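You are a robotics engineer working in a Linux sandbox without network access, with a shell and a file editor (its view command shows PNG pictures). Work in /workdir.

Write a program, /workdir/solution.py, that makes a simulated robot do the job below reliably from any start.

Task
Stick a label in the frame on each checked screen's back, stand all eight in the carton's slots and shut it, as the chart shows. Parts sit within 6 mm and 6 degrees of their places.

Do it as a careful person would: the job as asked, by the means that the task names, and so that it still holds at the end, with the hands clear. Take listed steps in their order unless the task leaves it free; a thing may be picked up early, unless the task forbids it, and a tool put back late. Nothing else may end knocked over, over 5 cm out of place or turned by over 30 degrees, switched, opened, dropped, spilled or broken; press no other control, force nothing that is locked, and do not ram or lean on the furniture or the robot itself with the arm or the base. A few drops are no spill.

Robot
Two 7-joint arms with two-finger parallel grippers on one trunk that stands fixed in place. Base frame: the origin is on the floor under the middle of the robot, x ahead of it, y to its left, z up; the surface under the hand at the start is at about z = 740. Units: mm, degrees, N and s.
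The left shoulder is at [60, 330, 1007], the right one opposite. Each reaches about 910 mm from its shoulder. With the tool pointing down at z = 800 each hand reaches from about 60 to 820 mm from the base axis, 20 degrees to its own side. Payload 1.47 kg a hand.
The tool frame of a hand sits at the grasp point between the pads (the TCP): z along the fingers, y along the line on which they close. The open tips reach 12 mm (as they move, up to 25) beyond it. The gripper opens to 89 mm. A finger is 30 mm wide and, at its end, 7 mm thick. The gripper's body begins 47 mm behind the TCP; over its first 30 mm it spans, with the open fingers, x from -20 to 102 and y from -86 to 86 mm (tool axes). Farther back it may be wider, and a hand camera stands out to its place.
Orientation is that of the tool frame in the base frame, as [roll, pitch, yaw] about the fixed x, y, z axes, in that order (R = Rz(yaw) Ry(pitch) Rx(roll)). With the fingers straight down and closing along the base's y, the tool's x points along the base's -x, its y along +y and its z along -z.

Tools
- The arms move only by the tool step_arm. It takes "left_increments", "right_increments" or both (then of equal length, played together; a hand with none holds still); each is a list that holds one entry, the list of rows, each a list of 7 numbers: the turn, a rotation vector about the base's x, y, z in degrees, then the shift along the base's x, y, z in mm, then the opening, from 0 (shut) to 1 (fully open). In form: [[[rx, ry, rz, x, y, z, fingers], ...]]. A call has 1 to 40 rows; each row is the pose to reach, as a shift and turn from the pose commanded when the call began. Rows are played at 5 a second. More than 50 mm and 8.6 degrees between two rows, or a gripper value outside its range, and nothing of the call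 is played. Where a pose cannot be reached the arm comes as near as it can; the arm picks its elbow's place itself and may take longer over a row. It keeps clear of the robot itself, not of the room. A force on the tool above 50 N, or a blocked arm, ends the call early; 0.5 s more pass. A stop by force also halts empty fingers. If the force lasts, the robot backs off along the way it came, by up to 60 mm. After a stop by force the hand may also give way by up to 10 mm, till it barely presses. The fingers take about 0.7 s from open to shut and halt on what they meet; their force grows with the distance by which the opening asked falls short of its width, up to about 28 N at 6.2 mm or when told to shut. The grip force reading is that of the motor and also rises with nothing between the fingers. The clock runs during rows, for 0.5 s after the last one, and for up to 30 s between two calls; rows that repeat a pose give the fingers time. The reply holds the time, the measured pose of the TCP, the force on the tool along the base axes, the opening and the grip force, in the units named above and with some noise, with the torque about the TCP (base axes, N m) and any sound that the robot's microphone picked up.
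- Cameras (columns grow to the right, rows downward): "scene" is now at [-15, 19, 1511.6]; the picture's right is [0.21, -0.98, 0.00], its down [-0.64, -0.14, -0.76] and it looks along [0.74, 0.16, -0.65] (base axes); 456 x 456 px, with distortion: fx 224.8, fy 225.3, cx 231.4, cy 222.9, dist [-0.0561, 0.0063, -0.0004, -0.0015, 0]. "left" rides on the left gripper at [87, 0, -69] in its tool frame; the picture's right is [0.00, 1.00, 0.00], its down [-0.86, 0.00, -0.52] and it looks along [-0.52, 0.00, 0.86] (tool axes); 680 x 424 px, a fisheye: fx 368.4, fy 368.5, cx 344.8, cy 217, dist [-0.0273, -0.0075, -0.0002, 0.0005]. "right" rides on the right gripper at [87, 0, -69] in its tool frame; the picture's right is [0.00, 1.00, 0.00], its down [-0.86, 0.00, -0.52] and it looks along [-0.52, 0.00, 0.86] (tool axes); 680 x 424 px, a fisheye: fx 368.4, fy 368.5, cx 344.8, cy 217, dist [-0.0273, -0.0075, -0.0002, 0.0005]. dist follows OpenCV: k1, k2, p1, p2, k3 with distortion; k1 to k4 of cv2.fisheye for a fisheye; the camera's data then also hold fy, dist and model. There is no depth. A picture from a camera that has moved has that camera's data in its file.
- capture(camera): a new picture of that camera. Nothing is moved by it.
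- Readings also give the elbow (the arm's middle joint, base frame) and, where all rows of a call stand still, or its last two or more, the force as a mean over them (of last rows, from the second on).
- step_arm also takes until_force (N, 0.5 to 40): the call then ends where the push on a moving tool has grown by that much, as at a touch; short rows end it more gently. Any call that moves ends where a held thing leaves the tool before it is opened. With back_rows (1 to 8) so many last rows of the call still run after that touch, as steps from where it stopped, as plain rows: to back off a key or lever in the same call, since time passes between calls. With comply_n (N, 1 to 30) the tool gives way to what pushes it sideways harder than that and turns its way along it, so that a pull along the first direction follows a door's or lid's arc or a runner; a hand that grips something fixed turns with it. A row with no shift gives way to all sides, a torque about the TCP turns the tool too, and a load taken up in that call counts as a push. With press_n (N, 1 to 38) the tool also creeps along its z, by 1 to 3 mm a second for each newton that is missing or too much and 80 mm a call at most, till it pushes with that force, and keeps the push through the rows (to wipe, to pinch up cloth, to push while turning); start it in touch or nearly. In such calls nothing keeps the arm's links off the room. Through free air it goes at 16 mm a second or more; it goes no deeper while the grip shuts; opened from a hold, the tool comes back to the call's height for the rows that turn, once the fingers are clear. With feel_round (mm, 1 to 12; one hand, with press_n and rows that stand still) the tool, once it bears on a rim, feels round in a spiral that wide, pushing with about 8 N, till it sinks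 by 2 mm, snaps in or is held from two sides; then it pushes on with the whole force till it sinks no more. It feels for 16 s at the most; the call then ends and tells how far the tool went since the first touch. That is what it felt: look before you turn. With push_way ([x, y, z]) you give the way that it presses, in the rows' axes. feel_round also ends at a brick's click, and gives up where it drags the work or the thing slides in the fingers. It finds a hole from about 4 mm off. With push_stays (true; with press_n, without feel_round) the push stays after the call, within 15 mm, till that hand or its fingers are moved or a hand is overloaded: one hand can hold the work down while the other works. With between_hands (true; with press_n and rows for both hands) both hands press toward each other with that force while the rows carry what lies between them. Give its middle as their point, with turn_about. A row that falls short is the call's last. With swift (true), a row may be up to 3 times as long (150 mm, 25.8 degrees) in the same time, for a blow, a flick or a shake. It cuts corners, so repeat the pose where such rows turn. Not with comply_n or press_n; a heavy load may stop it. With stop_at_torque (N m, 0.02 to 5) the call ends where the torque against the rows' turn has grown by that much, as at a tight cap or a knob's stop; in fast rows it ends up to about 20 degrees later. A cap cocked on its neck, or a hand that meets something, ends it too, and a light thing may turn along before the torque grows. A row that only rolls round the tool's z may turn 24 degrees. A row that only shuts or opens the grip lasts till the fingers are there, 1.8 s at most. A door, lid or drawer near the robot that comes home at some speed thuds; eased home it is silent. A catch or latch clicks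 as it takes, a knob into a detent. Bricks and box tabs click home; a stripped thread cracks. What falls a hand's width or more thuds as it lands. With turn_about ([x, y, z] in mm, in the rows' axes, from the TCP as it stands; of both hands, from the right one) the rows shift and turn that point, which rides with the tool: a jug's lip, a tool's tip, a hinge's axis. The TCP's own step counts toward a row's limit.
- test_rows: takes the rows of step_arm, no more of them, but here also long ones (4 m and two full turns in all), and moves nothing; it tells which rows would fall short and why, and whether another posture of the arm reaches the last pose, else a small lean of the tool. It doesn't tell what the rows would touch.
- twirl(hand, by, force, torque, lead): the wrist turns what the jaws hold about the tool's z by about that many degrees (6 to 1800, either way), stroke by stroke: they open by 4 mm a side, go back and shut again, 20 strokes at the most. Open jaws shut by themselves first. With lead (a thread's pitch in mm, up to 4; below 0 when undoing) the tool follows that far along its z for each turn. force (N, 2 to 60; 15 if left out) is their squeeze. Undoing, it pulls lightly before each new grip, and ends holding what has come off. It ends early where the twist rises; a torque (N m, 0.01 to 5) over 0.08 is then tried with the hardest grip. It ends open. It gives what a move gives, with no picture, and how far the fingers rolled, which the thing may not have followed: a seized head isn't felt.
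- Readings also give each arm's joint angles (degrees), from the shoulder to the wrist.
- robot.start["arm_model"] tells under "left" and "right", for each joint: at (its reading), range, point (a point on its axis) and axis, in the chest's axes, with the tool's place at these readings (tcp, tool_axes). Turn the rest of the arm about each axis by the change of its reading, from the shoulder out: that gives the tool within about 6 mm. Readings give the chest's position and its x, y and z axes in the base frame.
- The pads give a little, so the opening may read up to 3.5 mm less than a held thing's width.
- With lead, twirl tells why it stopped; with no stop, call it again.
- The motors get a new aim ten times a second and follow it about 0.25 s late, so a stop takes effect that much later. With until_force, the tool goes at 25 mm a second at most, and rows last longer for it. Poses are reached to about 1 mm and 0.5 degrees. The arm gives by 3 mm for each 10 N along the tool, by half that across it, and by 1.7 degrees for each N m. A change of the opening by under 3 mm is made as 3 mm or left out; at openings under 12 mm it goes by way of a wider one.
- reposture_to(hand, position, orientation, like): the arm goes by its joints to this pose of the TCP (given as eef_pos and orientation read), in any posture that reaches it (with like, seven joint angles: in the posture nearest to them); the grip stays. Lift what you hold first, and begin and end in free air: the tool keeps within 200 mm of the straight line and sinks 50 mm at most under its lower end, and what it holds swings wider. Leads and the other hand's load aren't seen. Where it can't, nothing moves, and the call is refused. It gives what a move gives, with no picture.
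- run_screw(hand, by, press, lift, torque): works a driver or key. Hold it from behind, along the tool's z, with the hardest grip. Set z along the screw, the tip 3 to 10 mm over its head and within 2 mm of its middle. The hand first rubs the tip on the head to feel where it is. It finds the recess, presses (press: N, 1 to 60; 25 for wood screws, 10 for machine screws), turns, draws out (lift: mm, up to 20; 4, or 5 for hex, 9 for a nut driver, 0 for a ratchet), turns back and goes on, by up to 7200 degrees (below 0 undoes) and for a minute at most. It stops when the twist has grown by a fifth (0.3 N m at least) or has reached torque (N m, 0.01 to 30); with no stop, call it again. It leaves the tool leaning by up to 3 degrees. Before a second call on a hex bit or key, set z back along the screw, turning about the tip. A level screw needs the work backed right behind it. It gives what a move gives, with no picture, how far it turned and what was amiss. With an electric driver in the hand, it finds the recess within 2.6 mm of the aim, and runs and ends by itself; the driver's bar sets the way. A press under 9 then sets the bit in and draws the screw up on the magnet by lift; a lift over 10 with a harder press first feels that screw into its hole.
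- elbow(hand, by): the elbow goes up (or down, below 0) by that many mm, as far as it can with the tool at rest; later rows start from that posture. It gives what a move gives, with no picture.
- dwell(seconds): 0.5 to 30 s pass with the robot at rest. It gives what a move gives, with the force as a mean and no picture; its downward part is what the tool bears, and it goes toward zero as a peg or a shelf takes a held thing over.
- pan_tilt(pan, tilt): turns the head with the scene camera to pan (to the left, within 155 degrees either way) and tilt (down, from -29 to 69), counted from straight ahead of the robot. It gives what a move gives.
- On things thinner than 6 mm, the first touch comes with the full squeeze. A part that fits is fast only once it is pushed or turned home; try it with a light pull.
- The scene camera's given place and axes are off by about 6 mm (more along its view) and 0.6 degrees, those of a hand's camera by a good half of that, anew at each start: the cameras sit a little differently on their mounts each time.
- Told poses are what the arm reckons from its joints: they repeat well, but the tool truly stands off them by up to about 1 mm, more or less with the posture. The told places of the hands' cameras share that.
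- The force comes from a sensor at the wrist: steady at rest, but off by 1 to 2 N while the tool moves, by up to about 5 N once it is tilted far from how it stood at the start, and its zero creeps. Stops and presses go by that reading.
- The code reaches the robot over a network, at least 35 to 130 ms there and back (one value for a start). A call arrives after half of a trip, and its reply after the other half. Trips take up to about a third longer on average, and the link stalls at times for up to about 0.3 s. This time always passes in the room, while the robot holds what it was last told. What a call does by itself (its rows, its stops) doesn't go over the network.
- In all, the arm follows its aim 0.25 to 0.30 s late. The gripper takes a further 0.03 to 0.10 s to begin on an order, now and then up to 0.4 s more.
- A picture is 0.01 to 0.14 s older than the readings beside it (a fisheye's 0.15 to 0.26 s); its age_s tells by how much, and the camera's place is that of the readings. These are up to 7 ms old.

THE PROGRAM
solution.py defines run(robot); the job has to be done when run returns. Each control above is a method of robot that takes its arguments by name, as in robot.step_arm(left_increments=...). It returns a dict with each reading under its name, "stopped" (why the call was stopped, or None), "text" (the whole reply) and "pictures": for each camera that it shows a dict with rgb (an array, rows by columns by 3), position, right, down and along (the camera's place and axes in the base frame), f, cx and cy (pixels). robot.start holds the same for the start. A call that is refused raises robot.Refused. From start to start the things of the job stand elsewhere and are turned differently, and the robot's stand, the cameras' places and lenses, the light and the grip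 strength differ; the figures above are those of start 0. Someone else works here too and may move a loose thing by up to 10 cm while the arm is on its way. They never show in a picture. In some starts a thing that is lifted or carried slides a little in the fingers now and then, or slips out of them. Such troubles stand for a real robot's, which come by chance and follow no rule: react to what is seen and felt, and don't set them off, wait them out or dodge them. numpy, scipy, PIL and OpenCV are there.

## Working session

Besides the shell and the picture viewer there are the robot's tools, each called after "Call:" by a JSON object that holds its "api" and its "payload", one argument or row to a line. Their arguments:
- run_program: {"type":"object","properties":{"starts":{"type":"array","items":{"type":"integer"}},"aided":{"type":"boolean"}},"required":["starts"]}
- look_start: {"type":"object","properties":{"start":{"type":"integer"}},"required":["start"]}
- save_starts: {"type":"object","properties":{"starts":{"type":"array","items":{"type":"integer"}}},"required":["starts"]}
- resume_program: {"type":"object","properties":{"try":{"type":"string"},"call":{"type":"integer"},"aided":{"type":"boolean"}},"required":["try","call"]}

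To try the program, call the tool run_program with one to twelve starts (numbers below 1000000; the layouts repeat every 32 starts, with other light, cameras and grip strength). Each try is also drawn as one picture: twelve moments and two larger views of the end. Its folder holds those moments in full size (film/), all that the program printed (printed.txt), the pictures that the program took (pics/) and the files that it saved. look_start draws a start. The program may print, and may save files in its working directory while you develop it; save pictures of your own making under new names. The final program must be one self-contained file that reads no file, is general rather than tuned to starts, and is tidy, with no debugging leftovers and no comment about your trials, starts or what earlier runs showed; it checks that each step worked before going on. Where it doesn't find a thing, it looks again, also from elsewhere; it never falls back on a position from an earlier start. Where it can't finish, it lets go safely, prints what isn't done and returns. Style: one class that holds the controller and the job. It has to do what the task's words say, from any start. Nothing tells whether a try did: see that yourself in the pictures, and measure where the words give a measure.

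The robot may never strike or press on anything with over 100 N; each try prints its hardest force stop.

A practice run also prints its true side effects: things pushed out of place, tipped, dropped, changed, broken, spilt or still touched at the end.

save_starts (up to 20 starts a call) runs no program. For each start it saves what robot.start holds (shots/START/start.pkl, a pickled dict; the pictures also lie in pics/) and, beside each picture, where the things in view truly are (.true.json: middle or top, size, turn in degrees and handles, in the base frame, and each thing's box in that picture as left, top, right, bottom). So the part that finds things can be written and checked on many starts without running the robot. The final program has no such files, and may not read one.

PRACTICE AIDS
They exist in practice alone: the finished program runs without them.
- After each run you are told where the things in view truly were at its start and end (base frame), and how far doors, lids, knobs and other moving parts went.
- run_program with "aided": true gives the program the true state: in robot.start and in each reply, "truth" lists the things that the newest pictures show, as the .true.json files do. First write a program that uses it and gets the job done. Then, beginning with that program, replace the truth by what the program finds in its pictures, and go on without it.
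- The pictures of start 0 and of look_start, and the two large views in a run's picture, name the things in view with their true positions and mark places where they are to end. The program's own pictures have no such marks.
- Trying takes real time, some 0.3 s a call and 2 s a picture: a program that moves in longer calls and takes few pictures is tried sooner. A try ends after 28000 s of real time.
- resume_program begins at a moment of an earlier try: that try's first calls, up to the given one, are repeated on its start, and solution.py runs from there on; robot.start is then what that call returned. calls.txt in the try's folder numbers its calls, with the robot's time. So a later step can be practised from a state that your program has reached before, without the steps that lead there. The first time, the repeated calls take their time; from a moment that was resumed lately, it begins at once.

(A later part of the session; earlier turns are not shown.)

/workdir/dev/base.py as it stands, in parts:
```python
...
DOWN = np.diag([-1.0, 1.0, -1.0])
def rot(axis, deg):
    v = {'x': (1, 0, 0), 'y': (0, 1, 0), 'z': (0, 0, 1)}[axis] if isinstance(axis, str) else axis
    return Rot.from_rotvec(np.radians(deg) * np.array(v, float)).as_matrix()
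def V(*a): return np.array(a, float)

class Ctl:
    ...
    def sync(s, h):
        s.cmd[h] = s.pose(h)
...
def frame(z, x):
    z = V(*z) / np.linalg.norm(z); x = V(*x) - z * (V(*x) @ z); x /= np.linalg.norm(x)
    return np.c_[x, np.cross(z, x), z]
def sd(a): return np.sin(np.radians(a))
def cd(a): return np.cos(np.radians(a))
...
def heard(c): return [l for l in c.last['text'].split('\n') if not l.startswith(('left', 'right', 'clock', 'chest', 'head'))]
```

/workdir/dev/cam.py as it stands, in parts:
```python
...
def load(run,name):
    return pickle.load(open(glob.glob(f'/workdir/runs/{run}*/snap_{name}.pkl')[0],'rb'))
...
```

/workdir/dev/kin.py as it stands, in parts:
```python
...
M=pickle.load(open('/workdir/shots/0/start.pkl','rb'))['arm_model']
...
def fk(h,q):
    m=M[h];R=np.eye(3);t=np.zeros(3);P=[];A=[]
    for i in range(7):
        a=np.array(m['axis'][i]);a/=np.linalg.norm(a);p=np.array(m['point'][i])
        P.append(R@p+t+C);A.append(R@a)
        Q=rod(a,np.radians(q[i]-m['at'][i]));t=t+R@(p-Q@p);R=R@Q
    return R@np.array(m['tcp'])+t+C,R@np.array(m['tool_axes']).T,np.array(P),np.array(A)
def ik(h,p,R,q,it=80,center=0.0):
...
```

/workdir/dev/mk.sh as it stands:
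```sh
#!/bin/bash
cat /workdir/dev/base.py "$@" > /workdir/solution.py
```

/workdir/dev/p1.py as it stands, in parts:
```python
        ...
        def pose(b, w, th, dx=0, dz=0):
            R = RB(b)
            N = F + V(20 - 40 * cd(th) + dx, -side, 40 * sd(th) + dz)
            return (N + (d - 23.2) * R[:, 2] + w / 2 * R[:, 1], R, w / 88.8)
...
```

View /workdir/start0/pics/000_scene.png

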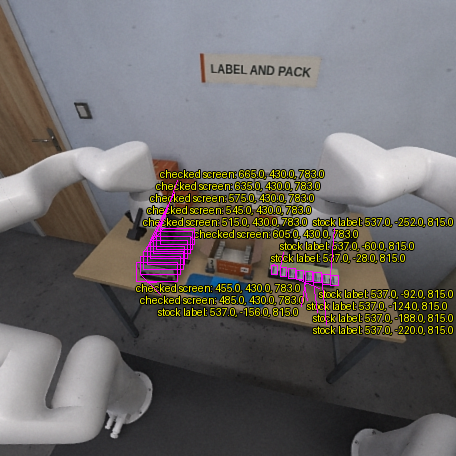

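```bash
cd /workdir; python3 -c "
import pickle,pprint
s=pickle.load(open('shots/0/start.pkl','rb'))
pprint.pprint(s['arm_model'],width=200)
for i in range(16):
    s=pickle.load(open(f'shots/{i}/start.pkl','rb'))
    print(i,s['left_eef_pos'],s['left_orientation'],s['left_joint angles'],s['right_eef_pos'],s['right_joint angles'],s['chest position'], s['head pan, tilt'])
"; ls runs/014_start0; tail -8 runs/014_start0/calls.txt | cut -c1-400
```

```text
{'left': {'at': [70.24, -45.34, -53.1, 125.01, -34.76, 86.94, -150.84],
          'axis': [[0.0, 0.0, -1.0], [0.9411, 0.338, 0.0], [0.2405, -0.6694, -0.7029], [0.3751, 0.732, -0.5688], [-0.8712, 0.488, 0.0535], [0.4888, 0.8724, 0.0006], [-0.0002, -0.0006, 1.0]],
          'point': [[60.0, 330.0, 0.0], [60.0, 330.0, 0.0], [-10.5, 526.1, 205.9], [36.5, 519.5, 228.4], [359.5, 389.2, 273.7], [359.5, 389.2, 273.7], [425.8, 352.1, 176.6]],
          'range': [[-175.0, 175.0], [-116.0, 118.0], [-175.0, 175.0], [-3.0, 181.0], [-175.0, 175.0], [-95.0, 178.0], [-175.0, 175.0]],
          'slides': [False, False, False, False, False, False, False],
          'tcp': [425.8, 352.2, 26.8],
          'tool_axes': [[-1.0, 0.0018, -0.0002], [0.0018, 1.0, 0.0006], [0.0002, 0.0006, -1.0]]},
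 'right': {'at': [46.79, -14.69, -8.57, 110.0, -2.03, 84.75, -141.16],
           'axis': [[0.0, 0.0, 1.0], [-0.7289, 0.6846, 0.0], [-0.1736, -0.1848, 0.9673], [-0.6221, 0.782, 0.0378], [0.7768, 0.6226, -0.0953], [-0.6252, 0.7805, 0.0025], [-0.0045, -0.0004, -1.0]],
           'point': [[60.0, -330.0, 0.0], [60.0, -330.0, 0.0], [9.1, -384.2, 283.4], [49.2, -352.9, 296.6], [322.8, -137.4, 341.0], [322.8, -137.4, 341.0], [381.7, -89.9, 243.8]],
           'range': [[-175.0, 175.0], [-116.0, 118.0], [-175.0, 175.0], [-3.0, 181.0], [-175.0, 175.0], [-95.0, 178.0], [-175.0, 175.0]],
           'slides': [False, False, False, False, False, False, False],
           'tcp': [381.0, -90.0, 94.0],
           'tool_axes': [[-1.0, 0.0024, 0.0045], [0.0024, 1.0, -0.0005], [-0.0045, -0.0004, -1.0]]}}
0 [425.8, 352.2, 1033.8] [180.0, 0.0, 179.9] [70.2, -45.3, -53.1, 125.0, -34.8, 86.9, -150.8] [380.9, -90.1, 1101.2] [46.8, -14.7, -8.6, 110.0, -2.0, 84.8, -141.2] [-0.0, -0.1, 1007.0] [12.4, 40.6]
1 [359.0, 292.0, 1089.1] [-180.0, 0.1, -180.0] [70.4, -50.0, -37.8, 125.5, -28.3, 96.9, -139.8] [462.2, -24.2, 1086.3] [24.6, 5.6, 13.5, 90.8, -1.3, 83.7, -141.8] [-0.0, -0.2, 1007.1] [14.7, 44.8]
2 [362.3, 148.1, 1088.3] [-180.0, 0.0, 180.0] [61.4, -26.9, -23.2, 120.3, -10.3, 84.8, -138.5] [365.4, -140.8, 1091.6] [58.9, -25.0, -21.1, 118.8, -8.7, 84.7, -139.5] [-0.2, -0.0, 1006.9] [2.2, 52.6]
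3 [385.2, 256.7, 1070.3] [180.0, 0.2, -180.0] [81.6, -48.2, -44.6, 124.4, -31.8, 93.4, -133.8] [450.6, -105.5, 998.6] [30.0, -4.8, -0.2, 117.0, 0.0, 67.7, -150.1] [0.1, -0.1, 1006.9] [5.4, 50.4]
4 [446.9, 120.1, 1015.6] [180.0, 0.0, 180.0] [51.5, -7.7, -21.7, 116.7, -3.0, 70.5, -149.0] [391.9, -246.0, 1102.4] [76.4, -39.8, -41.3, 118.1, -25.1, 93.6, -139.3] [0.0, 0.1, 1007.0] [-5.6, 54.6]
5 [429.2, 340.3, 1050.9] [180.0, 0.0, -179.9] [62.2, -36.5, -47.9, 122.9, -26.3, 84.1, -156.5] [387.9, -52.8, 1056.2] [36.0, -9.8, 3.8, 112.8, 0.7, 77.0, -140.4] [0.2, 0.1, 1006.9] [10.1, 36.2]
6 [429.2, 255.5, 1079.8] [180.0, 0.0, -180.0] [64.2, -28.1, -40.7, 117.5, -18.0, 84.8, -151.4] [358.8, -158.0, 1093.7] [64.2, -29.1, -25.4, 120.4, -12.1, 86.5, -137.5] [-0.1, -0.0, 1007.1] [2.8, 53.1]
7 [382.7, 259.0, 1084.9] [179.8, -0.1, 179.8] [34.1, -29.9, -16.0, 124.1, -8.0, 85.1, -159.3] [440.1, -144.5, 1039.5] [83.3, -18.2, -50.0, 116.3, -14.3, 76.1, -141.7] [-0.0, -0.1, 1007.1] [7.4, 51.4]
8 [421.3, 191.3, 1036.6] [180.0, 0.0, 180.0] [38.8, -18.5, -15.4, 123.5, -5.0, 74.4, -154.4] [352.5, -170.4, 1100.3] [63.3, -31.5, -24.8, 120.8, -12.7, 88.2, -137.9] [-0.0, 0.2, 1006.9] [-4.8, 44.8]
9 [454.5, 276.2, 1046.7] [180.0, 0.1, -179.9] [70.5, -27.8, -50.7, 119.2, -21.6, 80.0, -152.8] [440.7, -140.4, 1008.5] [83.4, -16.6, -51.3, 120.3, -13.7, 70.8, -142.2] [-0.2, -0.1, 1006.9] [1.1, 46.9]
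10 [417.1, 201.0, 1037.6] [-180.0, 0.0, -179.9] [38.5, -20.1, -15.8, 124.6, -5.6, 74.9, -154.9] [430.2, -169.8, 1046.5] [84.6, -25.7, -50.3, 118.5, -20.0, 79.1, -138.9] [-0.1, 0.0, 1007.0] [2.5, 54.8]
11 [383.4, 258.7, 1102.5] [-179.7, -0.1, -179.9] [45.1, -31.4, -23.5, 120.7, -11.6, 88.4, -154.8] [381.3, -90.0, 1079.6] [45.9, -15.3, -7.8, 114.1, -2.1, 80.9, -141.3] [-0.0, 0.1, 1007.0] [6.5, 46.5]
12 [379.0, 264.6, 1098.5] [180.0, 0.1, -180.0] [76.0, -45.0, -40.5, 120.8, -27.5, 95.7, -138.2] [456.7, -78.2, 1038.0] [28.3, -1.9, 4.0, 107.4, 0.2, 74.5, -147.7] [-0.0, 0.0, 1006.9] [6.3, 53.4]
13 [470.4, 243.8, 1015.1] [-180.0, 0.0, 180.0] [77.1, -22.3, -56.6, 120.2, -19.3, 73.5, -151.8] [413.9, -206.8, 1038.6] [80.1, -33.4, -47.6, 124.2, -24.4, 80.7, -138.1] [-0.1, -0.0, 1007.0] [4.0, 55.6]
14 [395.8, 351.6, 1088.4] [180.0, 0.0, -180.0] [-50.0, -34.6, 32.9, 122.2, 18.0, 88.1, 157.4] [462.7, -23.2, 1074.0] [24.8, 5.6, 13.4, 92.8, -1.3, 81.8, -141.7] [-0.1, -0.1, 1007.0] [11.6, 50.9]
15 [389.9, 249.5, 1052.4] [-180.0, 0.0, -180.0] [35.2, -28.7, -16.8, 128.5, -8.2, 79.3, -158.1] [427.2, -178.1, 1017.8] [82.0, -26.2, -50.2, 123.7, -20.6, 74.8, -139.5] [0.0, -0.0, 1006.9] [-1.0, 47.5]
calls.txt
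film
film.png
pics
printed.txt
snap_done0.pkl
snap_done1.pkl
snap_done2.pkl
snap_done3.pkl
snap_done4.pkl
snap_in0.pkl
snap_in1.pkl
snap_in2.pkl
snap_in3.pkl
snap_in4.pkl
snap_over0.pkl
snap_over1.pkl
snap_over2.pkl
snap_over3.pkl
snap_over4.pkl
solution.py
91 207.2 s step_arm
92 207.3 s capture
93 210.7 s step_arm
94 212.0 s step_arm
95 214.6 s step_arm
96 214.7 s capture
97 218.2 s step_arm
98 219.1 s step_arm
```

```bash
cd /workdir/dev; cat > k1.py <<'EOF'
from kin import *
import sys
sys.path.insert(0,'.')
exec(open('base.py').read())
np.set_printoptions(precision=0,suppress=True,linewidth=200)
def RB(b): return frame((cd(b), 0, -sd(b)), (0, 1, 0))
for q in ([33,38,21,135,-131,94,75],[67, 36, -33, 158, -144, 86, 111],[20, 28, 8, 158, -153, 97, 90],[28,4,27,127,-78,43,23],[48, 2, -11, 104, 0, 74, -53]):
    x,R,P,A=fk('right',q);print(q,'tcp',x,'z',np.round(R[:,2]*100),'elbow',P[3],'wrist',P[5],'j7',P[6], np.linalg.norm(P[5]-P[0]))
for j4 in (140,150,160,170,175,181):
    x,R,P,A=fk('right',[0,0,0,j4,0,0,0]);print(j4,np.linalg.norm(P[5]-P[0]).round())
x,R,P,A=fk('right',[0,0,0,0,0,0,0]);print(P,x)
# null space at the pick
rng=np.random.default_rng(0);rg=np.array(M['right']['range'])
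for px,y in ((360,-302),(360,-78),(360,-452),(510,-28),(510,-402)):
    print('---',px,y)
    sol=[]
    for k in range(150):
        q,e=ik('right',V(px+42,y,815),RB(0),rng.uniform(rg[:,0],rg[:,1])*.9)
        if e<.2 and q[1]>-20 and abs(q[0])<130:
            x,R,P,A=fk('right',q);sol.append((np.degrees(np.arctan2(P[5][1]-P[6][1],P[5][2]-P[6][2])),q,P[3],P[5]))
    sol.sort(key=lambda s:s[0]);last=-999
    for s in sol:
        if s[0]-last>15 and s[2][2]>900: print(round(s[0]),s[1],s[2],s[3]);last=s[0]
EOF
python3 k1.py
```

```text
[33, 38, 21, 135, -131, 94, 75] tcp [509. -33. 816.] z [100.  -1.  -0.] elbow [ 233. -195. 1208.] wrist [262. -50. 889.] j7 [359. -31. 816.] 364.9970109208821
[67, 36, -33, 158, -144, 86, 111] tcp [ 502. -246.  814.] z [100.   2.  -0.] elbow [ 168. -150. 1218.] wrist [ 255. -224.  886.] j7 [ 352. -248.  815.] 252.61384364523815
[20, 28, 8, 158, -153, 97, 90] tcp [ 504. -219.  818.] z [100.   0.   0.] elbow [ 230. -260. 1241.] wrist [ 257. -221.  894.] j7 [ 355. -219.  818.] 252.59631260683284
[28, 4, 27, 127, -78, 43, 23] tcp [460.  52. 960.] z [ 80.   1. -60.] elbow [ 108. -277. 1296.] wrist [ 282.  -20. 1132.] j7 [ 341.   51. 1050.] 401.17615936555814
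[48, 2, -11, 104, 0, 74, -53] tcp [ 451.  -35. 1032.] z [   0.   -0. -100.] elbow [ 109. -291. 1298.] wrist [ 389.  -80. 1278.] j7 [ 450.  -35. 1181.] 494.1699835530294
140 342.0
150 293.0
160 242.0
170 191.0
175 165.0
181 134.0
[[  60. -330. 1007.]
 [  60. -330. 1007.]
 [  60. -330. 1300.]
 [ 112. -330. 1300.]
 [  35. -330. 1642.]
 [  35. -330. 1642.]
 [ -41. -330. 1739.]] [ -41. -330. 1889.]
--- 360 -302
-102 [ 77.  94. -26. 162.  62. -95. -12.] [149. -54. 939.] [ 155. -376.  799.]
-60 [-97.  68.  33. 171. 119.  79.  30.] [  53. -620. 1075.] [ 155. -368.  853.]
-32 [-47.  43.  23. 176. 149. 114.  58.] [ 236. -486. 1190.] [ 155. -342.  880.]
-13 [-20.  36.  17. 177. 173. 121.  77.] [ 264. -387. 1216.] [ 155. -319.  889.]
3 [   6.   33.    9.  177. -165.  120.   93.] [ 260. -303. 1226.] [ 155. -298.  891.]
29 [  62.   37.  -19.  174. -133.  102.  119.] [ 177. -149. 1212.] [ 155. -266.  882.]
46 [ 104.   56.  -38.  171. -117.   74.  136.] [  25.  -65. 1138.] [ 155. -247.  868.]
--- 360 -78
-162 [ 70.  63.  -2. 136.  70. -95. -72.] [ 158.  -62. 1092.] [ 155. -102.  743.]
-78 [-30.  97.  49. 155. 147. 130.  12.] [ 328. -440.  936.] [ 155. -152.  831.]
-61 [-20.  84.  53. 157. 168. 136.  29.] [ 351. -393. 1004.] [ 155. -145.  851.]
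-33 [  -5.   64.   56.  156. -155.  133.   57.] [ 339. -310. 1109.] [ 155. -120.  879.]
-8 [  29.   37.   36.  152. -122.  110.   82.] [ 231. -201. 1214.] [155. -89. 890.]
7 [120.  45. -46. 148. -98.  60.  97.] [ -25. -110. 1189.] [155. -69. 891.]
--- 360 -452
-32 [-130.   59.   51.  163.  106.   51.   58.] [ -79. -562. 1132.] [ 155. -492.  880.]
-17 [-73.  30.  14. 166. 120.  92.  73.] [ 127. -508. 1236.] [ 155. -474.  888.]
13 [  9.  43. -41. 171. 154. 124. 103.] [ 290. -330. 1196.] [ 155. -435.  889.]
36 [  30.   56.  -41.  172. -175.  128.  126.] [ 307. -226. 1136.] [ 155. -407.  876.]
58 [  49.   71.  -36.  170. -146.  121.  148.] [ 274. -132. 1064.] [ 155. -387.  855.]
116 [-111.   87.   26.  158.  -75.  -62. -154.] [ -24. -614.  977.] [ 155. -384.  782.]
--- 510 -28
-179 [ 58.  67.  -7. 110.  55. -83. -89.] [ 218.  -87. 1074.] [305. -29. 739.]
-160 [ 92.  81. -40. 115.  73. -54. -70.] [  84.  -33. 1015.] [305. -54. 744.]
-74 [-29.  95.  63. 133. 162. 107.  16.] [ 336. -429.  957.] [ 305. -101.  836.]
-53 [ -17.   73.   58.  133. -175.  110.   37.] [ 349. -371. 1065.] [305. -89. 861.]
-31 [   3.   51.   43.  131. -151.  102.   59.] [ 310. -279. 1160.] [305. -67. 880.]
-9 [  54.   38.   -4.  128. -128.   79.   81.] [ 194. -152. 1204.] [305. -40. 890.]
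6 [  97.   56.  -48.  125. -113.   51.   96.] [  65.  -65. 1143.] [305. -20. 891.]
28 [121. 108. -80. 119. -97.  -1. 118.] [-37. -67. 906.] [305.   7. 882.]
168 [  39.   68.   13.  107.   43.  -95. -102.] [ 279. -137. 1068.] [305. -12. 741.]
--- 510 -402
-67 [-109.   93.   60.  143.  136.   41.   23.] [  10. -620.  964.] [ 305. -472.  844.]
-40 [-88.  60.  53. 148. 140.  66.  50.] [ 111. -598. 1126.] [ 305. -451.  873.]
-9 [-39.  32.  18. 152. 157.  88.  81.] [ 223. -440. 1231.] [ 305. -414.  890.]
14 [ 18.  34. -27. 153. 175.  95. 104.] [ 260. -291. 1224.] [ 305. -383.  889.]
35 [  48.   49.  -46.  153. -169.   94.  125.] [ 253. -174. 1172.] [ 305. -359.  878.]
104 [ -83.  100.   50.  144.  -44.  -69. -166.] [ 132. -606.  923.] [ 305. -328.  796.]
137 [ -54.   75.   34.  138.  -36.  -92. -133.] [ 255. -552. 1042.] [ 305. -350.  760.]
```

```bash
cd /workdir/dev; cat >> kin.py <<'EOF'
def ik7(h,p,R,q,it=60):
    q=np.array(q,float)
    for _ in range(it):
        x,Q,P,A=fk(h,q)
        e=np.r_[p-x,200*Rot.from_matrix(R@Q.T).as_rotvec()]
        if np.linalg.norm(e)<.05: break
        J=np.r_[np.cross(A,x-P).T,200*A.T][:,:6]
        dq=J.T@np.linalg.solve(J@J.T+25*np.eye(6),e)
        dq*=min(1,.3/np.abs(dq).max())
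        q[:6]+=np.degrees(dq)
    return q,np.linalg.norm(e)
EOF
cat > k2.py <<'EOF'
from kin import *
exec(open('base.py').read())
np.set_printoptions(precision=0,suppress=True,linewidth=200)
def RB(b): return frame((cd(b), 0, -sd(b)), (0, 1, 0))
for px in (360,410):
  for y in (-150,-240,-300,-360,-450):
    print('---',px,y)
    for j7 in (105,120,135,150):
        s=''
        for (dx,dz,b) in ((0,0,-3),(-12,20,-8),(70,90,0)):
            q,e=ik7('right',V(px+42+dx,y,815+dz),RB(b),[60,45,-30,160,-135,95,j7])
            s+=f'{q} {fk("right",q)[2][3]} | ' if e<.2 else ' -- |'
        print(s)
EOF
python3 k2.py
```

```text
--- 360 -150
[  97.   37.  -27.  157. -107.   81.  105.] [  57. -115. 1213.] | [  99.   37.  -25.  158. -102.   86.  105.] [  47. -115. 1213.] | [ 131.   45.  -79.  156. -124.   47.  105.] [ -40. -135. 1208.] | 
 -- | -- |[ 135.   66.  -80.  153. -126.   30.  120.] [ -94. -100. 1117.] | 
 -- | -- |[ 136.   81.  -79.  151. -132.   19.  135.] [-115.  -92. 1044.] | 
[ 172.  126.  -57.  146. -107.  -23.  150.] [-151. -257.  810.] | [ 197.  144.  -44.  147. -100.  -44.  150.] [ -87. -336.  748.] | [ 138.   90.  -78.  148. -140.   13.  150.] [-122.  -95.  994.] | 
--- 360 -240
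[  40.   34.    7.  169. -130.  112.  105.] [ 215. -191. 1220.] | [  33.   37.   16.  170. -127.  122.  105.] [ 235. -199. 1210.] | [ 124.   26.  -87.  168. -143.   66.  105.] [  29. -191. 1268.] | 
[  95.   43.  -30.  166. -113.   83.  120.] [  64.  -96. 1191.] | [  97.   43.  -26.  167. -106.   88.  120.] [  56.  -96. 1191.] | [ 126.   46.  -82.  166. -140.   54.  120.] [ -25. -124. 1205.] | 
[145.  84. -49. 163. -99.  29. 135.] [-160. -130. 1004.] |  -- |[ 129.   64.  -78.  164. -140.   42.  135.] [ -67.  -89. 1127.] | 
[ 168.  110.  -44.  159. -101.   -3.  150.] [-190. -242.  871.] |  -- |[ 132.   79.  -74.  161. -143.   33.  150.] [ -95.  -80. 1051.] | 
--- 360 -300
[  25.   38.    2.  174. -148.  122.  105.] [ 260. -235. 1207.] | [  19.   41.    8.  176. -146.  133.  105.] [ 277. -246. 1193.] | [ 117.   19.  -97.  173. -160.   75.  105.] [  64. -225. 1286.] | 
[  57.   41.  -13.  172. -130.  108.  120.] [ 195. -143. 1195.] | [  49.   42.   -5.  173. -125.  119.  120.] [ 216. -156. 1191.] | [ 115.   37.  -85.  172. -153.   68.  120.] [  31. -147. 1240.] | 
[  99.   56.  -32.  169. -114.   80.  135.] [  48.  -62. 1135.] | [ 102.   56.  -30.  170. -105.   82.  135.] [  29.  -62. 1132.] | [ 118.   54.  -79.  170. -149.   59.  135.] [  -7.  -91. 1171.] | 
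[ 141.   88.  -39.  166. -103.   34.  150.] [-148. -119.  978.] |  -- |[ 121.   71.  -73.  168. -147.   50.  150.] [ -44.  -64. 1090.] | 
--- 360 -360
[  18.   41.  -14.  176. -170.  128.  105.] [ 285. -271. 1193.] | [  14.   45.  -11.  177. -169.  138.  105.] [ 298. -280. 1179.] | [ 103.   15. -104.  174. -181.   81.  105.] [  95. -255. 1293.] | 
[  38.   46.  -18.  175. -150.  123.  120.] [ 265. -193. 1175.] | [  31.   48.  -12.  176. -147.  133.  120.] [ 282. -211. 1165.] | [  99.   31.  -89.  174. -171.   80.  120.] [  89. -171. 1257.] | 
[  61.   54.  -24.  172. -131.  110.  135.] [ 206. -107. 1140.] | [  54.   54.  -17.  173. -126.  120.  135.] [ 228. -124. 1140.] | [ 101.   48.  -80.  173. -162.   76.  135.] [  69. -101. 1198.] | 
[  93.   70.  -30.  169. -115.   83.  150.] [  69.  -38. 1065.] | [  95.   70.  -26.  170. -106.   85.  150.] [  56.  -38. 1063.] | [ 105.   64.  -72.  172. -155.   69.  150.] [  38.  -55. 1119.] | 
--- 360 -450
[   8.   48.  -37.  170. -200.  131.  105.] [ 308. -325. 1172.] | [   6.   51.  -37.  171. -200.  141.  105.] [ 316. -334. 1158.] | [  60.   11.  -89.  169. -209.   86.  105.] [ 134. -307. 1294.] | 
[  22.   56.  -37.  171. -180.  134.  120.] [ 318. -262. 1138.] | [  17.   57.  -35.  172. -179.  143.  120.] [ 326. -279. 1129.] | [  64.   30.  -85.  171. -197.   94.  120.] [ 172. -219. 1259.] | 
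[  34.   63.  -35.  170. -159.  131.  135.] [ 311. -200. 1100.] | [  28.   64.  -32.  171. -157.  140.  135.] [ 323. -224. 1098.] | [  68.   46.  -79.  171. -184.   97.  135.] [ 189. -145. 1202.] | 
[  48.   73.  -32.  168. -140.  123.  150.] [ 278. -132. 1050.] | [  41.   72.  -29.  169. -136.  132.  150.] [ 298. -157. 1055.] | [  73.   63.  -72.  171. -171.   96.  150.] [ 185.  -89. 1128.] | 
--- 410 -150
[  90.   39.  -31.  153. -117.   80.  105.] [  88. -111. 1207.] | [  91.   38.  -29.  154. -113.   86.  105.] [  81. -112. 1208.] | [ 115.   41.  -73.  150. -132.   51.  105.] [  20. -125. 1219.] | 
[ 129.   74.  -58.  150. -105.   39.  120.] [ -89.  -78. 1062.] |  -- |[ 121.   61.  -77.  147. -133.   37.  120.] [ -30.  -80. 1140.] | 
[ 146.  106.  -63.  146. -103.    5.  135.] [-143. -139.  901.] |  -- |[ 124.   76.  -78.  144. -137.   26.  135.] [ -57.  -63. 1067.] | 
[ 150.  116.  -62.  142. -113.   -4.  150.] [-138. -165.  858.] | [ 165.  131.  -58.  143. -106.  -19.  150.] [-124. -234.  794.] | [ 126.   87.  -78.  142. -144.   19.  150.] [ -69.  -62. 1009.] | 
--- 410 -240
[  49.   33.   -9.  164. -137.  102.  105.] [ 199. -181. 1224.] | [  45.   34.   -3.  166. -134.  111.  105.] [ 207. -186. 1222.] | [ 104.   26.  -75.  160. -150.   66.  105.] [  77. -183. 1266.] | 
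[  90.   46.  -37.  161. -124.   81.  120.] [  92.  -92. 1182.] | [  91.   45.  -34.  163. -118.   87.  120.] [  85.  -91. 1183.] | [ 111.   44.  -77.  158. -147.   57.  120.] [  33. -113. 1209.] | 
[ 119.   71.  -50.  158. -115.   52.  135.] [ -44.  -58. 1070.] | [ 129.   79.  -51.  159. -106.   46.  135.] [ -94.  -76. 1032.] | [ 115.   61.  -76.  156. -146.   47.  135.] [  -4.  -70. 1136.] | 
[ 137.   96.  -52.  155. -114.   26.  150.] [-124. -104.  945.] | [ 154.  110.  -49.  156. -104.   10.  150.] [-159. -177.  875.] | [ 118.   77.  -75.  154. -148.   39.  150.] [ -32.  -52. 1061.] | 
--- 410 -300
[  33.   34.  -10.  168. -154.  111.  105.] [ 239. -224. 1220.] | [  29.   35.   -5.  170. -151.  119.  105.] [ 248. -231. 1215.] | [  93.   19.  -78.  164. -165.   73.  105.] [ 106. -221. 1280.] | 
[  64.   42.  -28.  166. -138.   99.  120.] [ 182. -133. 1194.] | [  61.   41.  -23.  168. -134.  107.  120.] [ 190. -139. 1195.] | [ 100.   37.  -78.  163. -159.   68.  120.] [  80. -141. 1236.] | 
[  93.   58.  -41.  164. -126.   80.  135.] [  82.  -58. 1127.] | [  95.   58.  -39.  165. -119.   83.  135.] [  71.  -57. 1126.] | [ 104.   54.  -77.  161. -155.   61.  135.] [  49.  -81. 1170.] | 
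[ 117.   82.  -46.  160. -118.   53.  150.] [ -40.  -50. 1013.] | [ 127.   88.  -44.  162. -108.   46.  150.] [-89. -74. 978.] | [ 109.   70.  -74.  160. -153.   54.  150.] [  17.  -48. 1091.] | 
--- 410 -360
[  23.   37.  -20.  169. -172.  116.  105.] [ 265. -263. 1212.] | [  20.   38.  -17.  171. -170.  125.  105.] [ 273. -269. 1206.] | [  77.   15.  -78.  165. -181.   78.  105.] [ 130. -257. 1287.] | 
[  46.   44.  -29.  168. -155.  111.  120.] [ 244. -178. 1186.] | [  41.   44.  -25.  170. -151.  120.  120.] [ 253. -188. 1184.] | [  85.   32.  -79.  165. -173.   77.  120.] [ 125. -172. 1250.] | 
[  67.   56.  -36.  166. -139.  100.  135.] [ 191.  -96. 1137.] | [  64.   55.  -32.  168. -134.  107.  135.] [ 200. -103. 1140.] | [  90.   49.  -77.  164. -166.   74.  135.] [ 110. -101. 1191.] | 
[  90.   73.  -40.  164. -126.   81.  150.] [  95.  -38. 1054.] | [  91.   73.  -38.  165. -119.   84.  150.] [  85.  -37. 1053.] | [  95.   66.  -73.  163. -160.   69.  150.] [  85.  -53. 1113.] | 
--- 410 -450
[  10.   41.  -34.  165. -197.  119.  105.] [ 288. -321. 1198.] | [   8.   43.  -34.  166. -197.  128.  105.] [ 294. -327. 1191.] | [  37.   12.  -61.  161. -204.   82.  105.] [ 156. -315. 1288.] | 
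[  27.   51.  -40.  165. -179.  122.  120.] [ 300. -247. 1162.] | [  23.   51.  -38.  167. -178.  130.  120.] [ 306. -258. 1158.] | [  57.   30.  -75.  162. -194.   88.  120.] [ 187. -226. 1255.] | 
[  41.   61.  -41.  165. -161.  119.  135.] [ 291. -177. 1115.] | [  37.   60.  -38.  166. -158.  127.  135.] [ 300. -192. 1117.] | [  65.   47.  -76.  162. -183.   90.  135.] [ 201. -150. 1198.] | 
[  55.   73.  -41.  163. -144.  111.  150.] [ 255. -110. 1053.] | [  51.   72.  -38.  164. -140.  118.  150.] [ 267. -123. 1060.] | [  70.   64.  -73.  162. -172.   90.  150.] [ 198.  -93. 1123.] | 
```

```bash
cd /workdir; for r in 003 004 005 006 007; do echo "== $r"; sed -n '/^def run/,$p' runs/${r}_start0/solution.py | cut -c1-170 | head -32; done
```

```text
== 003
def run(robot):
    c = Ctl(robot)
    c.go(right=[((560, -100, 960), rot('y', -45) @ DOWN)], left=[((450, 430, 950), DOWN)], hold=2)
    print(c.last['text']); print(c.last.keys(), c.last['pictures'].keys())
    c.snap('right', 'chart'); c.snap('left', 'rack')
    c.go(right=[((640, -120, 950), rot('y', -40) @ DOWN)], left=[((400, 430, 850), rot('y', -20) @ DOWN)], hold=2)
    c.snap('right', 'chart2'); c.snap('left', 'rack2')
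    c.go(right=[((500, -140, 950), DOWN), ((520, -140, 880), DOWN)], left=[((400, 430, 950), DOWN), ((600, 180, 950), DOWN)], hold=2)
    c.snap('right', 'labels'); c.snap('left', 'carton')
    c.go(right=[((480, -140, 900), rot('y', -40) @ DOWN), ((480, -140, 830), rot('y', -50) @ DOWN)], left=[((430, 180, 880), DOWN)], hold=2)
    c.snap('right', 'labels2'); c.snap('left', 'block')
    c.go(left=[((400, 180, 830), rot('y', -35) @ DOWN)], hold=2)
    c.snap('left', 'block2'); c.snap('scene')
== 004
def run(robot):
    c = Ctl(robot)
    # right hand closing along x, left camera looks at it from the left
    RR = rot('z', -90) @ DOWN
    RL = rot('x', -50) @ rot('z', -90) @ DOWN
    c.go(right=[((440, -50, 1000), DOWN, 0), ((440, 20, 950), rot('z', 90) @ DOWN)], left=[((440, 250, 1020), rot('z', -90) @ DOWN), ((440, 170, 1020), RL)], hold=2)
    c.snap('left', 'g0'); c.snap('right', 'r0')
    for g in (0.1, 0.2, 0.5):
        c.go(right=[(None, None, g)], hold=3)
        c.snap('left', f'g{int(g*100)}'); c.snap('right', f'r{int(g*100)}')
    c.go(left=[((440, 400, 1020), RL)], right=[(None, None, 0)], hold=2)
    c.go(right=[((460, 150, 900), None), ((460, 150, 825), None)], hold=2)
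    c.go(right=[((460, 150, 790), None)], mm=2, until_force=3)
    c.go(right=[(None, None)], hold=3)
    c.go(right=[((460, 150, 825), None, 0.2)], hold=2)
    c.go(right=[((460, 150, 790), None)], mm=2, until_force=3)
    c.go(right=[(None, None)], hold=3)
    c.go(right=[((460, 150, 825), None, 0)], hold=2)
    c.go(right=[((460, 50, 825), None, 0), ((460, 50, 775), None, 0)], hold=2)
    c.go(right=[((460, 50, 740), None)], mm=2, until_force=3)
    c.go(right=[(None, None)], hold=3)
    c.go(right=[((460, 50, 900), None)])
== 005
def run(robot):
    c = Ctl(robot)
    a = 8
    R = frame((cd(a), 0, -sd(a)), (0, 1, 0))
    tip = V(517 + 13, -28, 815.3)
    P = tip - 23 * R[:, 2]
    c.go(right=[((430, -90, 1000), rot('z', -90) @ DOWN, 0.18), (P + V(-35, 0, 90), R)], left=[((500, 300, 1050), DOWN)], hold=1)
    c.go(right=[(P + V(-35, 0, 0), R)], left=[((640, 60, 1000), DOWN), ((630, -28, 930), DOWN)], hold=2)
    c.snap('right'); c.snap('left')
    c.go(right=[(P, R)], mm=10, hold=2)
    c.snap('right')
    c.go(right=[(P, R, 0)], hold=3)
    c.snap('right'); c.snap('left')
    for d in [(0, 0, 5), (0, 0, 10), (0, 0, 20), (0, 0, 40)]:
        c.go(right=[(P + V(*d), R)], mm=3, hold=2)
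        c.snap('right')
        if d[2] in (10, 40): c.snap('left')
    print(c.truth('label'))
== 006
def run(robot):
    c = Ctl(robot)
    a = 0
    R = frame((cd(a), 0, -sd(a)), (0, 1, 0))
    tip = V(517 + 13, -28, 815.3)
    P = tip - 23 * R[:, 2]
    RL = rot('z', 90) @ DOWN
    c.go(right=[((430, -90, 1000), rot('z', -90) @ DOWN, 0.18), (P + V(-35, 0, 90), R)], left=[((455, 430, 900), RL, 0.18)], hold=1)
    c.go(right=[(P + V(-35, 0, 0), R)], left=[((455, 430, 860), RL)], hold=2)
    c.snap('left')
    c.go(right=[(P, R)], left=[((455, 430, 832), RL)], mm=10, hold=2)
    c.go(right=[(P, R, 0)], left=[(None, None, 0)], hold=3)
    c.snap('left')
    c.go(right=[(P + V(0, 0, 40), R)], left=[((455, 430, 900), RL)], mm=10, hold=2)
    c.snap('left')
    F = V(480, 50, 920)   # frame middle on the back
    RL2 = frame((0, -1, 0), (1, 0, 0))
    PL = F + V(0, 27.5 - 11.5 + 23, -1.5)
    b = 25
    R2 = frame((cd(b), 0, -sd(b)), (0, 1, 0))
    end = F + V(20, 0, 0)
    P2 = end - 50 * R2[:, 2]
    c.go(right=[(P + V(-100, -50, 150), R2)], left=[((455, 430, 980), RL), ((480, 330, 980), rot('z', 180) @ DOWN), (PL + V(0, 60, 0), RL2), (PL, RL2)], hold=2)
    c.go(right=[(P2 + V(0, 0, 30), R2)], hold=2)
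    c.go(right=[(P2 + V(0, 0, 6), R2)], mm=10, hold=2)
    c.snap('left'); c.snap('right')
    print(c.truth('label'), c.truth('screen'))
== 007
def run(robot):
    c = Ctl(robot)
    F = V(480, 48, 920)   # frame middle on the back
    b = 38
    R2 = frame((cd(b), 0, -sd(b)), (0, 1, 0))
    end = F + V(20, 0, 0)
    P2 = end - 50 * R2[:, 2]
    c.go(right=[(P2 + V(0, 0, 30), R2)], hold=2)
    for dz in (2, -1, -4, -7, -10):
        c.go(right=[(P2 + V(0, 0, dz), R2)], mm=3, hold=3)
        c.snap('left')
        print(dz, c.last['right_mean force'], c.truth('label')[0], c.truth('checked')[0])
    c.go(right=[(None, None, 0.06)], hold=3)
    c.snap('left')
    print(c.last['right_mean force'], c.truth('label')[0], c.truth('checked')[0])
    for d in (5, 10, 20, 40):
        c.go(right=[(P2 + V(0, 0, -7) - d * R2[:, 2], R2)], mm=3, hold=3)
        c.snap('left')
        print(d, c.last['right_mean force'], c.truth('label')[0])
    c.snap('right')
```

```bash
cd /workdir/dev; python3 - <<'EOF'
import json,glob
for i in range(16):
    T=json.load(open(glob.glob(f'/workdir/shots/{i}/pics/*scene.true.json')[0]))
    T=T['things'] if isinstance(T,dict) else T
    lab=[t['centre'] for t in T if 'label' in t['name']];scr=[t['centre'] for t in T if 'checked' in t['name']]
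    print(i,lab[0][0]-77 if lab else None,scr[0][1]-280 if scr else None,end=' | ')
EOF
cat > kinb.py <<'EOF'
def rod(a, t):
    K = np.array([[0, -a[2], a[1]], [a[2], 0, -a[0]], [-a[1], a[0], 0]]); return np.eye(3) + np.sin(t) * K + (1 - np.cos(t)) * K @ K
def fk(M, h, q):
    m = M[h]; R = np.eye(3); t = np.zeros(3); P = []; A = []; C = V(0, 0, 1007)
    for i in range(7):
        a = np.array(m['axis'][i]); a /= np.linalg.norm(a); p = np.array(m['point'][i])
        P.append(R @ p + t + C); A.append(R @ a)
        Q = rod(a, np.radians(q[i] - m['at'][i])); t = t + R @ (p - Q @ p); R = R @ Q
    return R @ np.array(m['tcp']) + t + C, R @ np.array(m['tool_axes']).T, np.array(P), np.array(A)
def ik7(M, h, p, R, q, it=60):
    q = np.array(q, float)
    for _ in range(it):
        x, Q, P, A = fk(M, h, q)
        e = np.r_[p - x, 200 * Rot.from_matrix(R @ Q.T).as_rotvec()]
        if np.linalg.norm(e) < .05: break
        J = np.r_[np.cross(A, x - P).T, 200 * A.T][:, :6]
        dq = J.T @ np.linalg.solve(J @ J.T + 25 * np.eye(6), e)
        dq *= min(1, .3 / np.abs(dq).max())
        q[:6] += np.degrees(dq)
    return q, np.linalg.norm(e)
def repost(c, h, p, R, like):
    t = c.last['clock']
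    try:
        c.last = c.r.reposture_to(hand=h, position=[float(a) for a in p], orientation=[float(a) for a in Rot.from_matrix(R).as_euler('xyz', degrees=True)], like=[float(a) for a in like])
    except c.r.Refused as e:
        print('REFUSED', e); return False
    c.sync(h)
    print('repost', h, np.round(like), '->', np.round(c.last[h + '_joint angles']), f"{c.last['clock'] - t:.1f}s", np.round(c.pose(h)[0] - p, 1), heard(c))
    return True
def RB(b): return frame((cd(b), 0, -sd(b)), (0, 1, 0))
RL = rot('z', 90) @ DOWN
RL2 = frame((0, -1, 0), (1, 0, 0))
EOF
cat > e12.py <<'EOF'
def run(robot):
    c = Ctl(robot); M = robot.start['arm_model']
    px = 360
    def q(h): return [round(a) for a in c.last[h + '_joint angles']]
    def go(*w, **k):
        try: c.go(right=list(w), quiet=True, **k)
        except RuntimeError: c.sync('right')
        print('  ', c.last['clock'], c.last['right_eef_pos'], q('right'), c.last['right_wrist_force'], heard(c))
    go(((450, -100, 1030), RB(90), 0.18))
    for y, j7 in ((-302, 120), (-238, 110), (-360, 135)):
        P = V(px + 40, y, 815.3)
        pre = P + V(70, 0, 90)
        like, e = ik7(M, 'right', pre, RB(0), [60, 45, -30, 160, -135, 95, j7])
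        if not repost(c, 'right', pre, RB(0), like): continue
        go((P + V(25, 0, 55), RB(-4)), mm=15)
        go((P + V(-12, 0, 22), RB(-8)), mm=15)
        go((P + V(-12, 0, 0), RB(-3)), mm=10)
        go((P, RB(-3)), mm=10, hold=2)
        go((P + V(-12, 0, 0), RB(-3)), (P + V(-12, 0, 22), RB(-8)), (P + V(25, 0, 55), RB(-4)), (pre, RB(0)), mm=15)
        F = V(450, 20, 1000)
        repost(c, 'right', F, RB(45), [28, 4, 27, 127, -78, 43, 23])
        go((F + V(0, 0, -30), RB(45)), (F + V(0, 0, -30), RB(90)))
    r = robot.test_rows(right_increments=[[[0, 0, 0, -300, -300, 0, 0.2], [0, 0, 0, 900, 0, 0, .2]]])
    print(r['text'], r.keys())
EOF
./mk.sh kinb.py e12.py
```

```text
0 460.0 150.0 | 1 360.0 150.0 | 2 410.0 50.0 | 3 460.0 100.0 | 4 410.0 -50.0 | 5 510.0 150.0 | 6 410.0 50.0 | 7 410.0 100.0 | 8 410.0 0.0 | 9 460.0 50.0 | 10 410.0 50.0 | 11 460.0 100.0 | 12 360.0 100.0 | 13 510.0 0.0 | 14 410.0 150.0 | 15 460.0 50.0 | 
```

Call:
{"api": "run_program", "payload": {
  "starts": [12],
  "aided": true
}}

```text
start 12: the program ran to its end; ended at 52 s after 26 calls; force stops 3, the hardest at 51 N; side effects: none; picture: runs/015_start12/film.png
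truly, at the start (base frame, mm): checked screen middle [355.0, 380.0, 783.0], turned 0.0 degrees; stock label middle [437.0, -78.0, 815.0], turned -90.0 degrees; checked screen middle [385.0, 380.0, 783.0], turned 0.0 degrees; stock label middle [437.0, -110.0, 815.0], turned -90.0 degrees; checked screen middle [415.0, 380.0, 783.0], turned 0.0 degrees; stock label middle [437.0, -142.0, 815.0], turned -90.0 degrees; checked screen middle [445.0, 380.0, 783.0], turned 0.0 degrees; stock label middle [437.0, -174.0, 815.0], turned -90.0 degrees; checked screen middle [475.0, 380.0, 783.0], turned 0.0 degrees; stock label middle [437.0, -206.0, 815.0], turned -90.0 degrees; checked screen middle [505.0, 380.0, 783.0], turned 0.0 degrees; stock label middle [437.0, -238.0, 815.0], turned -90.0 degrees; checked screen middle [535.0, 380.0, 783.0], turned 0.0 degrees; stock label middle [437.0, -270.0, 815.0], turned -90.0 degrees; checked screen middle [565.0, 380.0, 783.0], turned 0.0 degrees; stock label middle [437.0, -302.0, 815.0], turned -90.0 degrees
truly, at the end (base frame, mm): 
137. -86.  62.  56.] 3.0s [ 62.7  55.3 -40.8] ['stops so far: 2, the hardest at 51 N', 'stopped (right hand): the force on the tool passed its limit at 50 N (the readings are from after the stop); the commanded pose is now the measured one']
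   42.2 [424.1, -360.4, 870.0] [68, 33, -48, 179, -155, 104, 121] [-0.5, 2.0, -0.8] ['stops so far: 2, the hardest at 51 N']
t=43.3 right p=[416.1, -360.5, 862.8] o=[84.9, 0.1, 89.9] err=[28.1 -0.5 25.5],2.9 F=[-0.3, 2.0, -0.9] T=[0.08, -0.13, -0.32] w=16.0 ff=0.0 q=[62.0, 36.5, -38.8, 178.4, -149.2, 109.0, 123.2] 
    ['stops so far: 2, the hardest at 51 N']
   43.3 [416.1, -360.5, 862.8] [62, 36, -39, 178, -149, 109, 123] [-0.3, 2.0, -0.9] ['stops so far: 2, the hardest at 51 N']
t=44.2 right p=[416.2, -360.5, 862.8] o=[84.9, 0.1, 89.9] err=[28.2 -0.5 47.5],2.1 F=[-0.2, 2.1, -0.9] T=[0.09, -0.13, -0.33] w=16.0 ff=0.1 q=[62.1, 36.5, -38.8, 178.4, -149.2, 109.0, 123.2] 
    ['stops so far: 2, the hardest at 51 N']
   44.2 [416.2, -360.5, 862.8] [62, 36, -39, 178, -149, 109, 123] [-0.2, 2.1, -0.9] ['stops so far: 2, the hardest at 51 N']
t=45.1 right p=[416.2, -360.5, 862.9] o=[84.9, 0.1, 89.9] err=[16.2 -0.5 47.6],2.1 F=[-0.3, 1.9, -0.9] T=[0.08, -0.13, -0.31] w=16.0 ff=0.1 q=[62.1, 36.5, -38.8, 178.4, -149.2, 109.0, 123.2] 
    ['stops so far: 2, the hardest at 51 N']
   45.1 [416.2, -360.5, 862.9] [62, 36, -39, 178, -149, 109, 123] [-0.3, 1.9, -0.9] ['stops so far: 2, the hardest at 51 N']
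t=46.0 right p=[416.2, -360.5, 862.8] o=[84.9, 0.1, 89.9] err=[-53.8  -0.5 -42.5],5.1 F=[-0.3, 2.0, -0.8] T=[0.08, -0.12, -0.32] w=16.0 ff=0.0 q=[62.1, 36.5, -38.8, 178.4, -149.2, 109.0, 123.2] 
    ['stops so far: 2, the hardest at 51 N']
   46.0 [416.2, -360.5, 862.8] [62, 36, -39, 178, -149, 109, 123] [-0.3, 2.0, -0.8] ['stops so far: 2, the hardest at 51 N']
repost right [ 28   4  27 127 -78  43  23] -> [  54.   18.  -20.  162. -115.   81.   75.] 2.0s [   2.6 -356.5 -155.3] ['stops so far: 3, the hardest at 51 N', 'stopped (right hand): the force on the tool passed its limit at 50 N (the readings are from after the stop); the commanded pose is now the measured one']
   52.1 [449.7, 20.2, 969.4] [59, 11, -18, 104, 3, 66, -50] [-0.3, 0.0, 0.0] ['stops so far: 3, the hardest at 51 N']
right hand would fall short: row 1, 2 (row 1: the arm would meet the robot's body; short by 18.0 mm and 0.0 degrees; no clear posture reaches the last pose from here) dict_keys(['stopped', 'text', 'right hand would fall short', 'truth', 'pictures'])
```

```bash
cd /workdir; cut -c1-260 runs/015_start12/printed.txt | grep -v "^    \[" | head -32
```

```text
   3.1 [449.4, -100.4, 1030.1] [24, -5, 6, 112, 1, 73, -60] [0.0, 0.0, 0.1] []
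repost right [ 116.   36.  -86.  172. -154.   68.  120.] -> [ 116.   36.  -86.  172. -154.   68.  119.] 4.3s [0.  0.3 0.1] []
   8.9 [425.0, -302.4, 870.2] [99, 36, -53, 176, -133, 85, 123] [0.0, 2.1, -1.0] []
t=10.0 right p=[413.6, -302.3, 860.0] o=[84.6, -0.5, 90.1] err=[25.6 -0.3 22.7],2.6 F=[-0.2, 2.1, -0.9] T=[0.08, -0.14, -0.34] w=15.6 ff=0.2 q=[94.5, 40.6, -41.9, 174.8, -125.0, 88.2, 126.7] 
   10.0 [413.6, -302.3, 860.0] [94, 41, -42, 175, -125, 88, 127] [-0.2, 2.1, -0.9] []
t=10.9 right p=[413.5, -302.6, 858.9] o=[84.6, -0.4, 90.1] err=[25.5 -0.6 43.6],2.4 F=[-0.2, 2.1, -1.0] T=[0.08, -0.13, -0.33] w=15.6 ff=0.1 q=[94.2, 41.0, -41.4, 174.6, -124.7, 88.3, 126.9] 
   10.9 [413.5, -302.6, 858.9] [94, 41, -41, 175, -125, 88, 127] [-0.2, 2.1, -1.0] []
t=11.9 right p=[413.5, -302.6, 858.9] o=[84.6, -0.5, 90.1] err=[13.5 -0.6 43.6],2.5 F=[-0.2, 2.0, -1.0] T=[0.08, -0.14, -0.33] w=15.6 ff=0.1 q=[94.2, 41.0, -41.4, 174.6, -124.8, 88.3, 126.9] 
   11.9 [413.5, -302.6, 858.9] [94, 41, -41, 175, -125, 88, 127] [-0.2, 2.0, -1.0] []
t=12.8 right p=[413.5, -302.6, 858.9] o=[84.6, -0.5, 90.1] err=[-56.5  -0.6 -46.4],5.4 F=[-0.1, 2.1, -1.0] T=[0.09, -0.14, -0.33] w=15.6 ff=0.0 q=[94.2, 41.0, -41.4, 174.6, -124.8, 88.3, 126.9] 
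   12.8 [413.5, -302.6, 858.9] [94, 41, -41, 175, -125, 88, 127] [-0.1, 2.1, -1.0] []
repost right [ 28   4  27 127 -78  43  23] -> [ 65.  17. -18. 155. -86.  71.  68.] 2.2s [ -38.9 -295.7 -185.8] ['stops so far: 1, the hardest at 51 N', 'stopped (right hand): the force on the tool passed its limit at 51 N (the readings are from after the stop)
   18.7 [449.7, 19.6, 969.3] [62, 11, -22, 104, 5, 66, -52] [-0.3, -0.3, 0.4] ['stops so far: 1, the hardest at 51 N']
repost right [ 126.   33.  -85.  168. -141.   61.  110.] -> [ 126.   32.  -85.  168. -141.   62.  109.] 4.0s [-0.3  0.   0.3] ['stops so far: 1, the hardest at 51 N']
   24.2 [424.8, -238.1, 869.7] [115, 36, -57, 170, -122, 74, 115] [-0.2, 2.3, -0.9] ['stops so far: 1, the hardest at 51 N']
   25.9 [388.1, -238.1, 836.9] [112, 48, -36, 167, -102, 76, 122] [-0.5, 2.2, -1.0] ['stops so far: 1, the hardest at 51 N']
   27.2 [388.3, -238.1, 814.8] [110, 48, -35, 166, -106, 73, 122] [-0.6, 2.0, -0.9] ['stops so far: 1, the hardest at 51 N']
   28.6 [400.1, -237.8, 815.2] [109, 49, -37, 165, -108, 72, 123] [-0.5, 1.9, -0.9] ['stops so far: 1, the hardest at 51 N']
   31.5 [470.4, -237.9, 905.2] [125, 29, -86, 168, -142, 64, 106] [-0.3, 2.0, -1.2] ['stops so far: 1, the hardest at 51 N']
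repost right [ 28   4  27 127 -78  43  23] -> [ 44.  -6.   7. 130. -57.  40.   2.] 3.0s [-0.3  0.4  0.6] ['stops so far: 1, the hardest at 51 N']
   36.7 [449.8, 20.1, 968.7] [39, 10, 4, 104, -1, 66, -48] [0.0, -0.2, -0.1] ['stops so far: 1, the hardest at 51 N']
repost right [ 101.   48.  -80.  174. -162.   76.  135.] -> [ 69.  25. -40. 137. -86.  62.  56.] 3.0s [ 62.7  55.3 -40.8] ['stops so far: 2, the hardest at 51 N', 'stopped (right hand): the force on the tool passed its limit at 50 N (the readings are from afte
   42.2 [424.1, -360.4, 870.0] [68, 33, -48, 179, -155, 104, 121] [-0.5, 2.0, -0.8] ['stops so far: 2, the hardest at 51 N']
t=43.3 right p=[416.1, -360.5, 862.8] o=[84.9, 0.1, 89.9] err=[28.1 -0.5 25.5],2.9 F=[-0.3, 2.0, -0.9] T=[0.08, -0.13, -0.32] w=16.0 ff=0.0 q=[62.0, 36.5, -38.8, 178.4, -149.2, 109.0, 123.2] 
   43.3 [416.1, -360.5, 862.8] [62, 36, -39, 178, -149, 109, 123] [-0.3, 2.0, -0.9] ['stops so far: 2, the hardest at 51 N']
t=44.2 right p=[416.2, -360.5, 862.8] o=[84.9, 0.1, 89.9] err=[28.2 -0.5 47.5],2.1 F=[-0.2, 2.1, -0.9] T=[0.09, -0.13, -0.33] w=16.0 ff=0.1 q=[62.1, 36.5, -38.8, 178.4, -149.2, 109.0, 123.2] 
   44.2 [416.2, -360.5, 862.8] [62, 36, -39, 178, -149, 109, 123] [-0.2, 2.1, -0.9] ['stops so far: 2, the hardest at 51 N']
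t=45.1 right p=[416.2, -360.5, 862.9] o=[84.9, 0.1, 89.9] err=[16.2 -0.5 47.6],2.1 F=[-0.3, 1.9, -0.9] T=[0.08, -0.13, -0.31] w=16.0 ff=0.1 q=[62.1, 36.5, -38.8, 178.4, -149.2, 109.0, 123.2] 
   45.1 [416.2, -360.5, 862.9] [62, 36, -39, 178, -149, 109, 123] [-0.3, 1.9, -0.9] ['stops so far: 2, the hardest at 51 N']
t=46.0 right p=[416.2, -360.5, 862.8] o=[84.9, 0.1, 89.9] err=[-53.8  -0.5 -42.5],5.1 F=[-0.3, 2.0, -0.8] T=[0.08, -0.12, -0.32] w=16.0 ff=0.0 q=[62.1, 36.5, -38.8, 178.4, -149.2, 109.0, 123.2] 
   46.0 [416.2, -360.5, 862.8] [62, 36, -39, 178, -149, 109, 123] [-0.3, 2.0, -0.8] ['stops so far: 2, the hardest at 51 N']
repost right [ 28   4  27 127 -78  43  23] -> [  54.   18.  -20.  162. -115.   81.   75.] 2.0s [   2.6 -356.5 -155.3] ['stops so far: 3, the hardest at 51 N', 'stopped (right hand): the force on the tool passed its limit at 50 N (the readings are from after th
```

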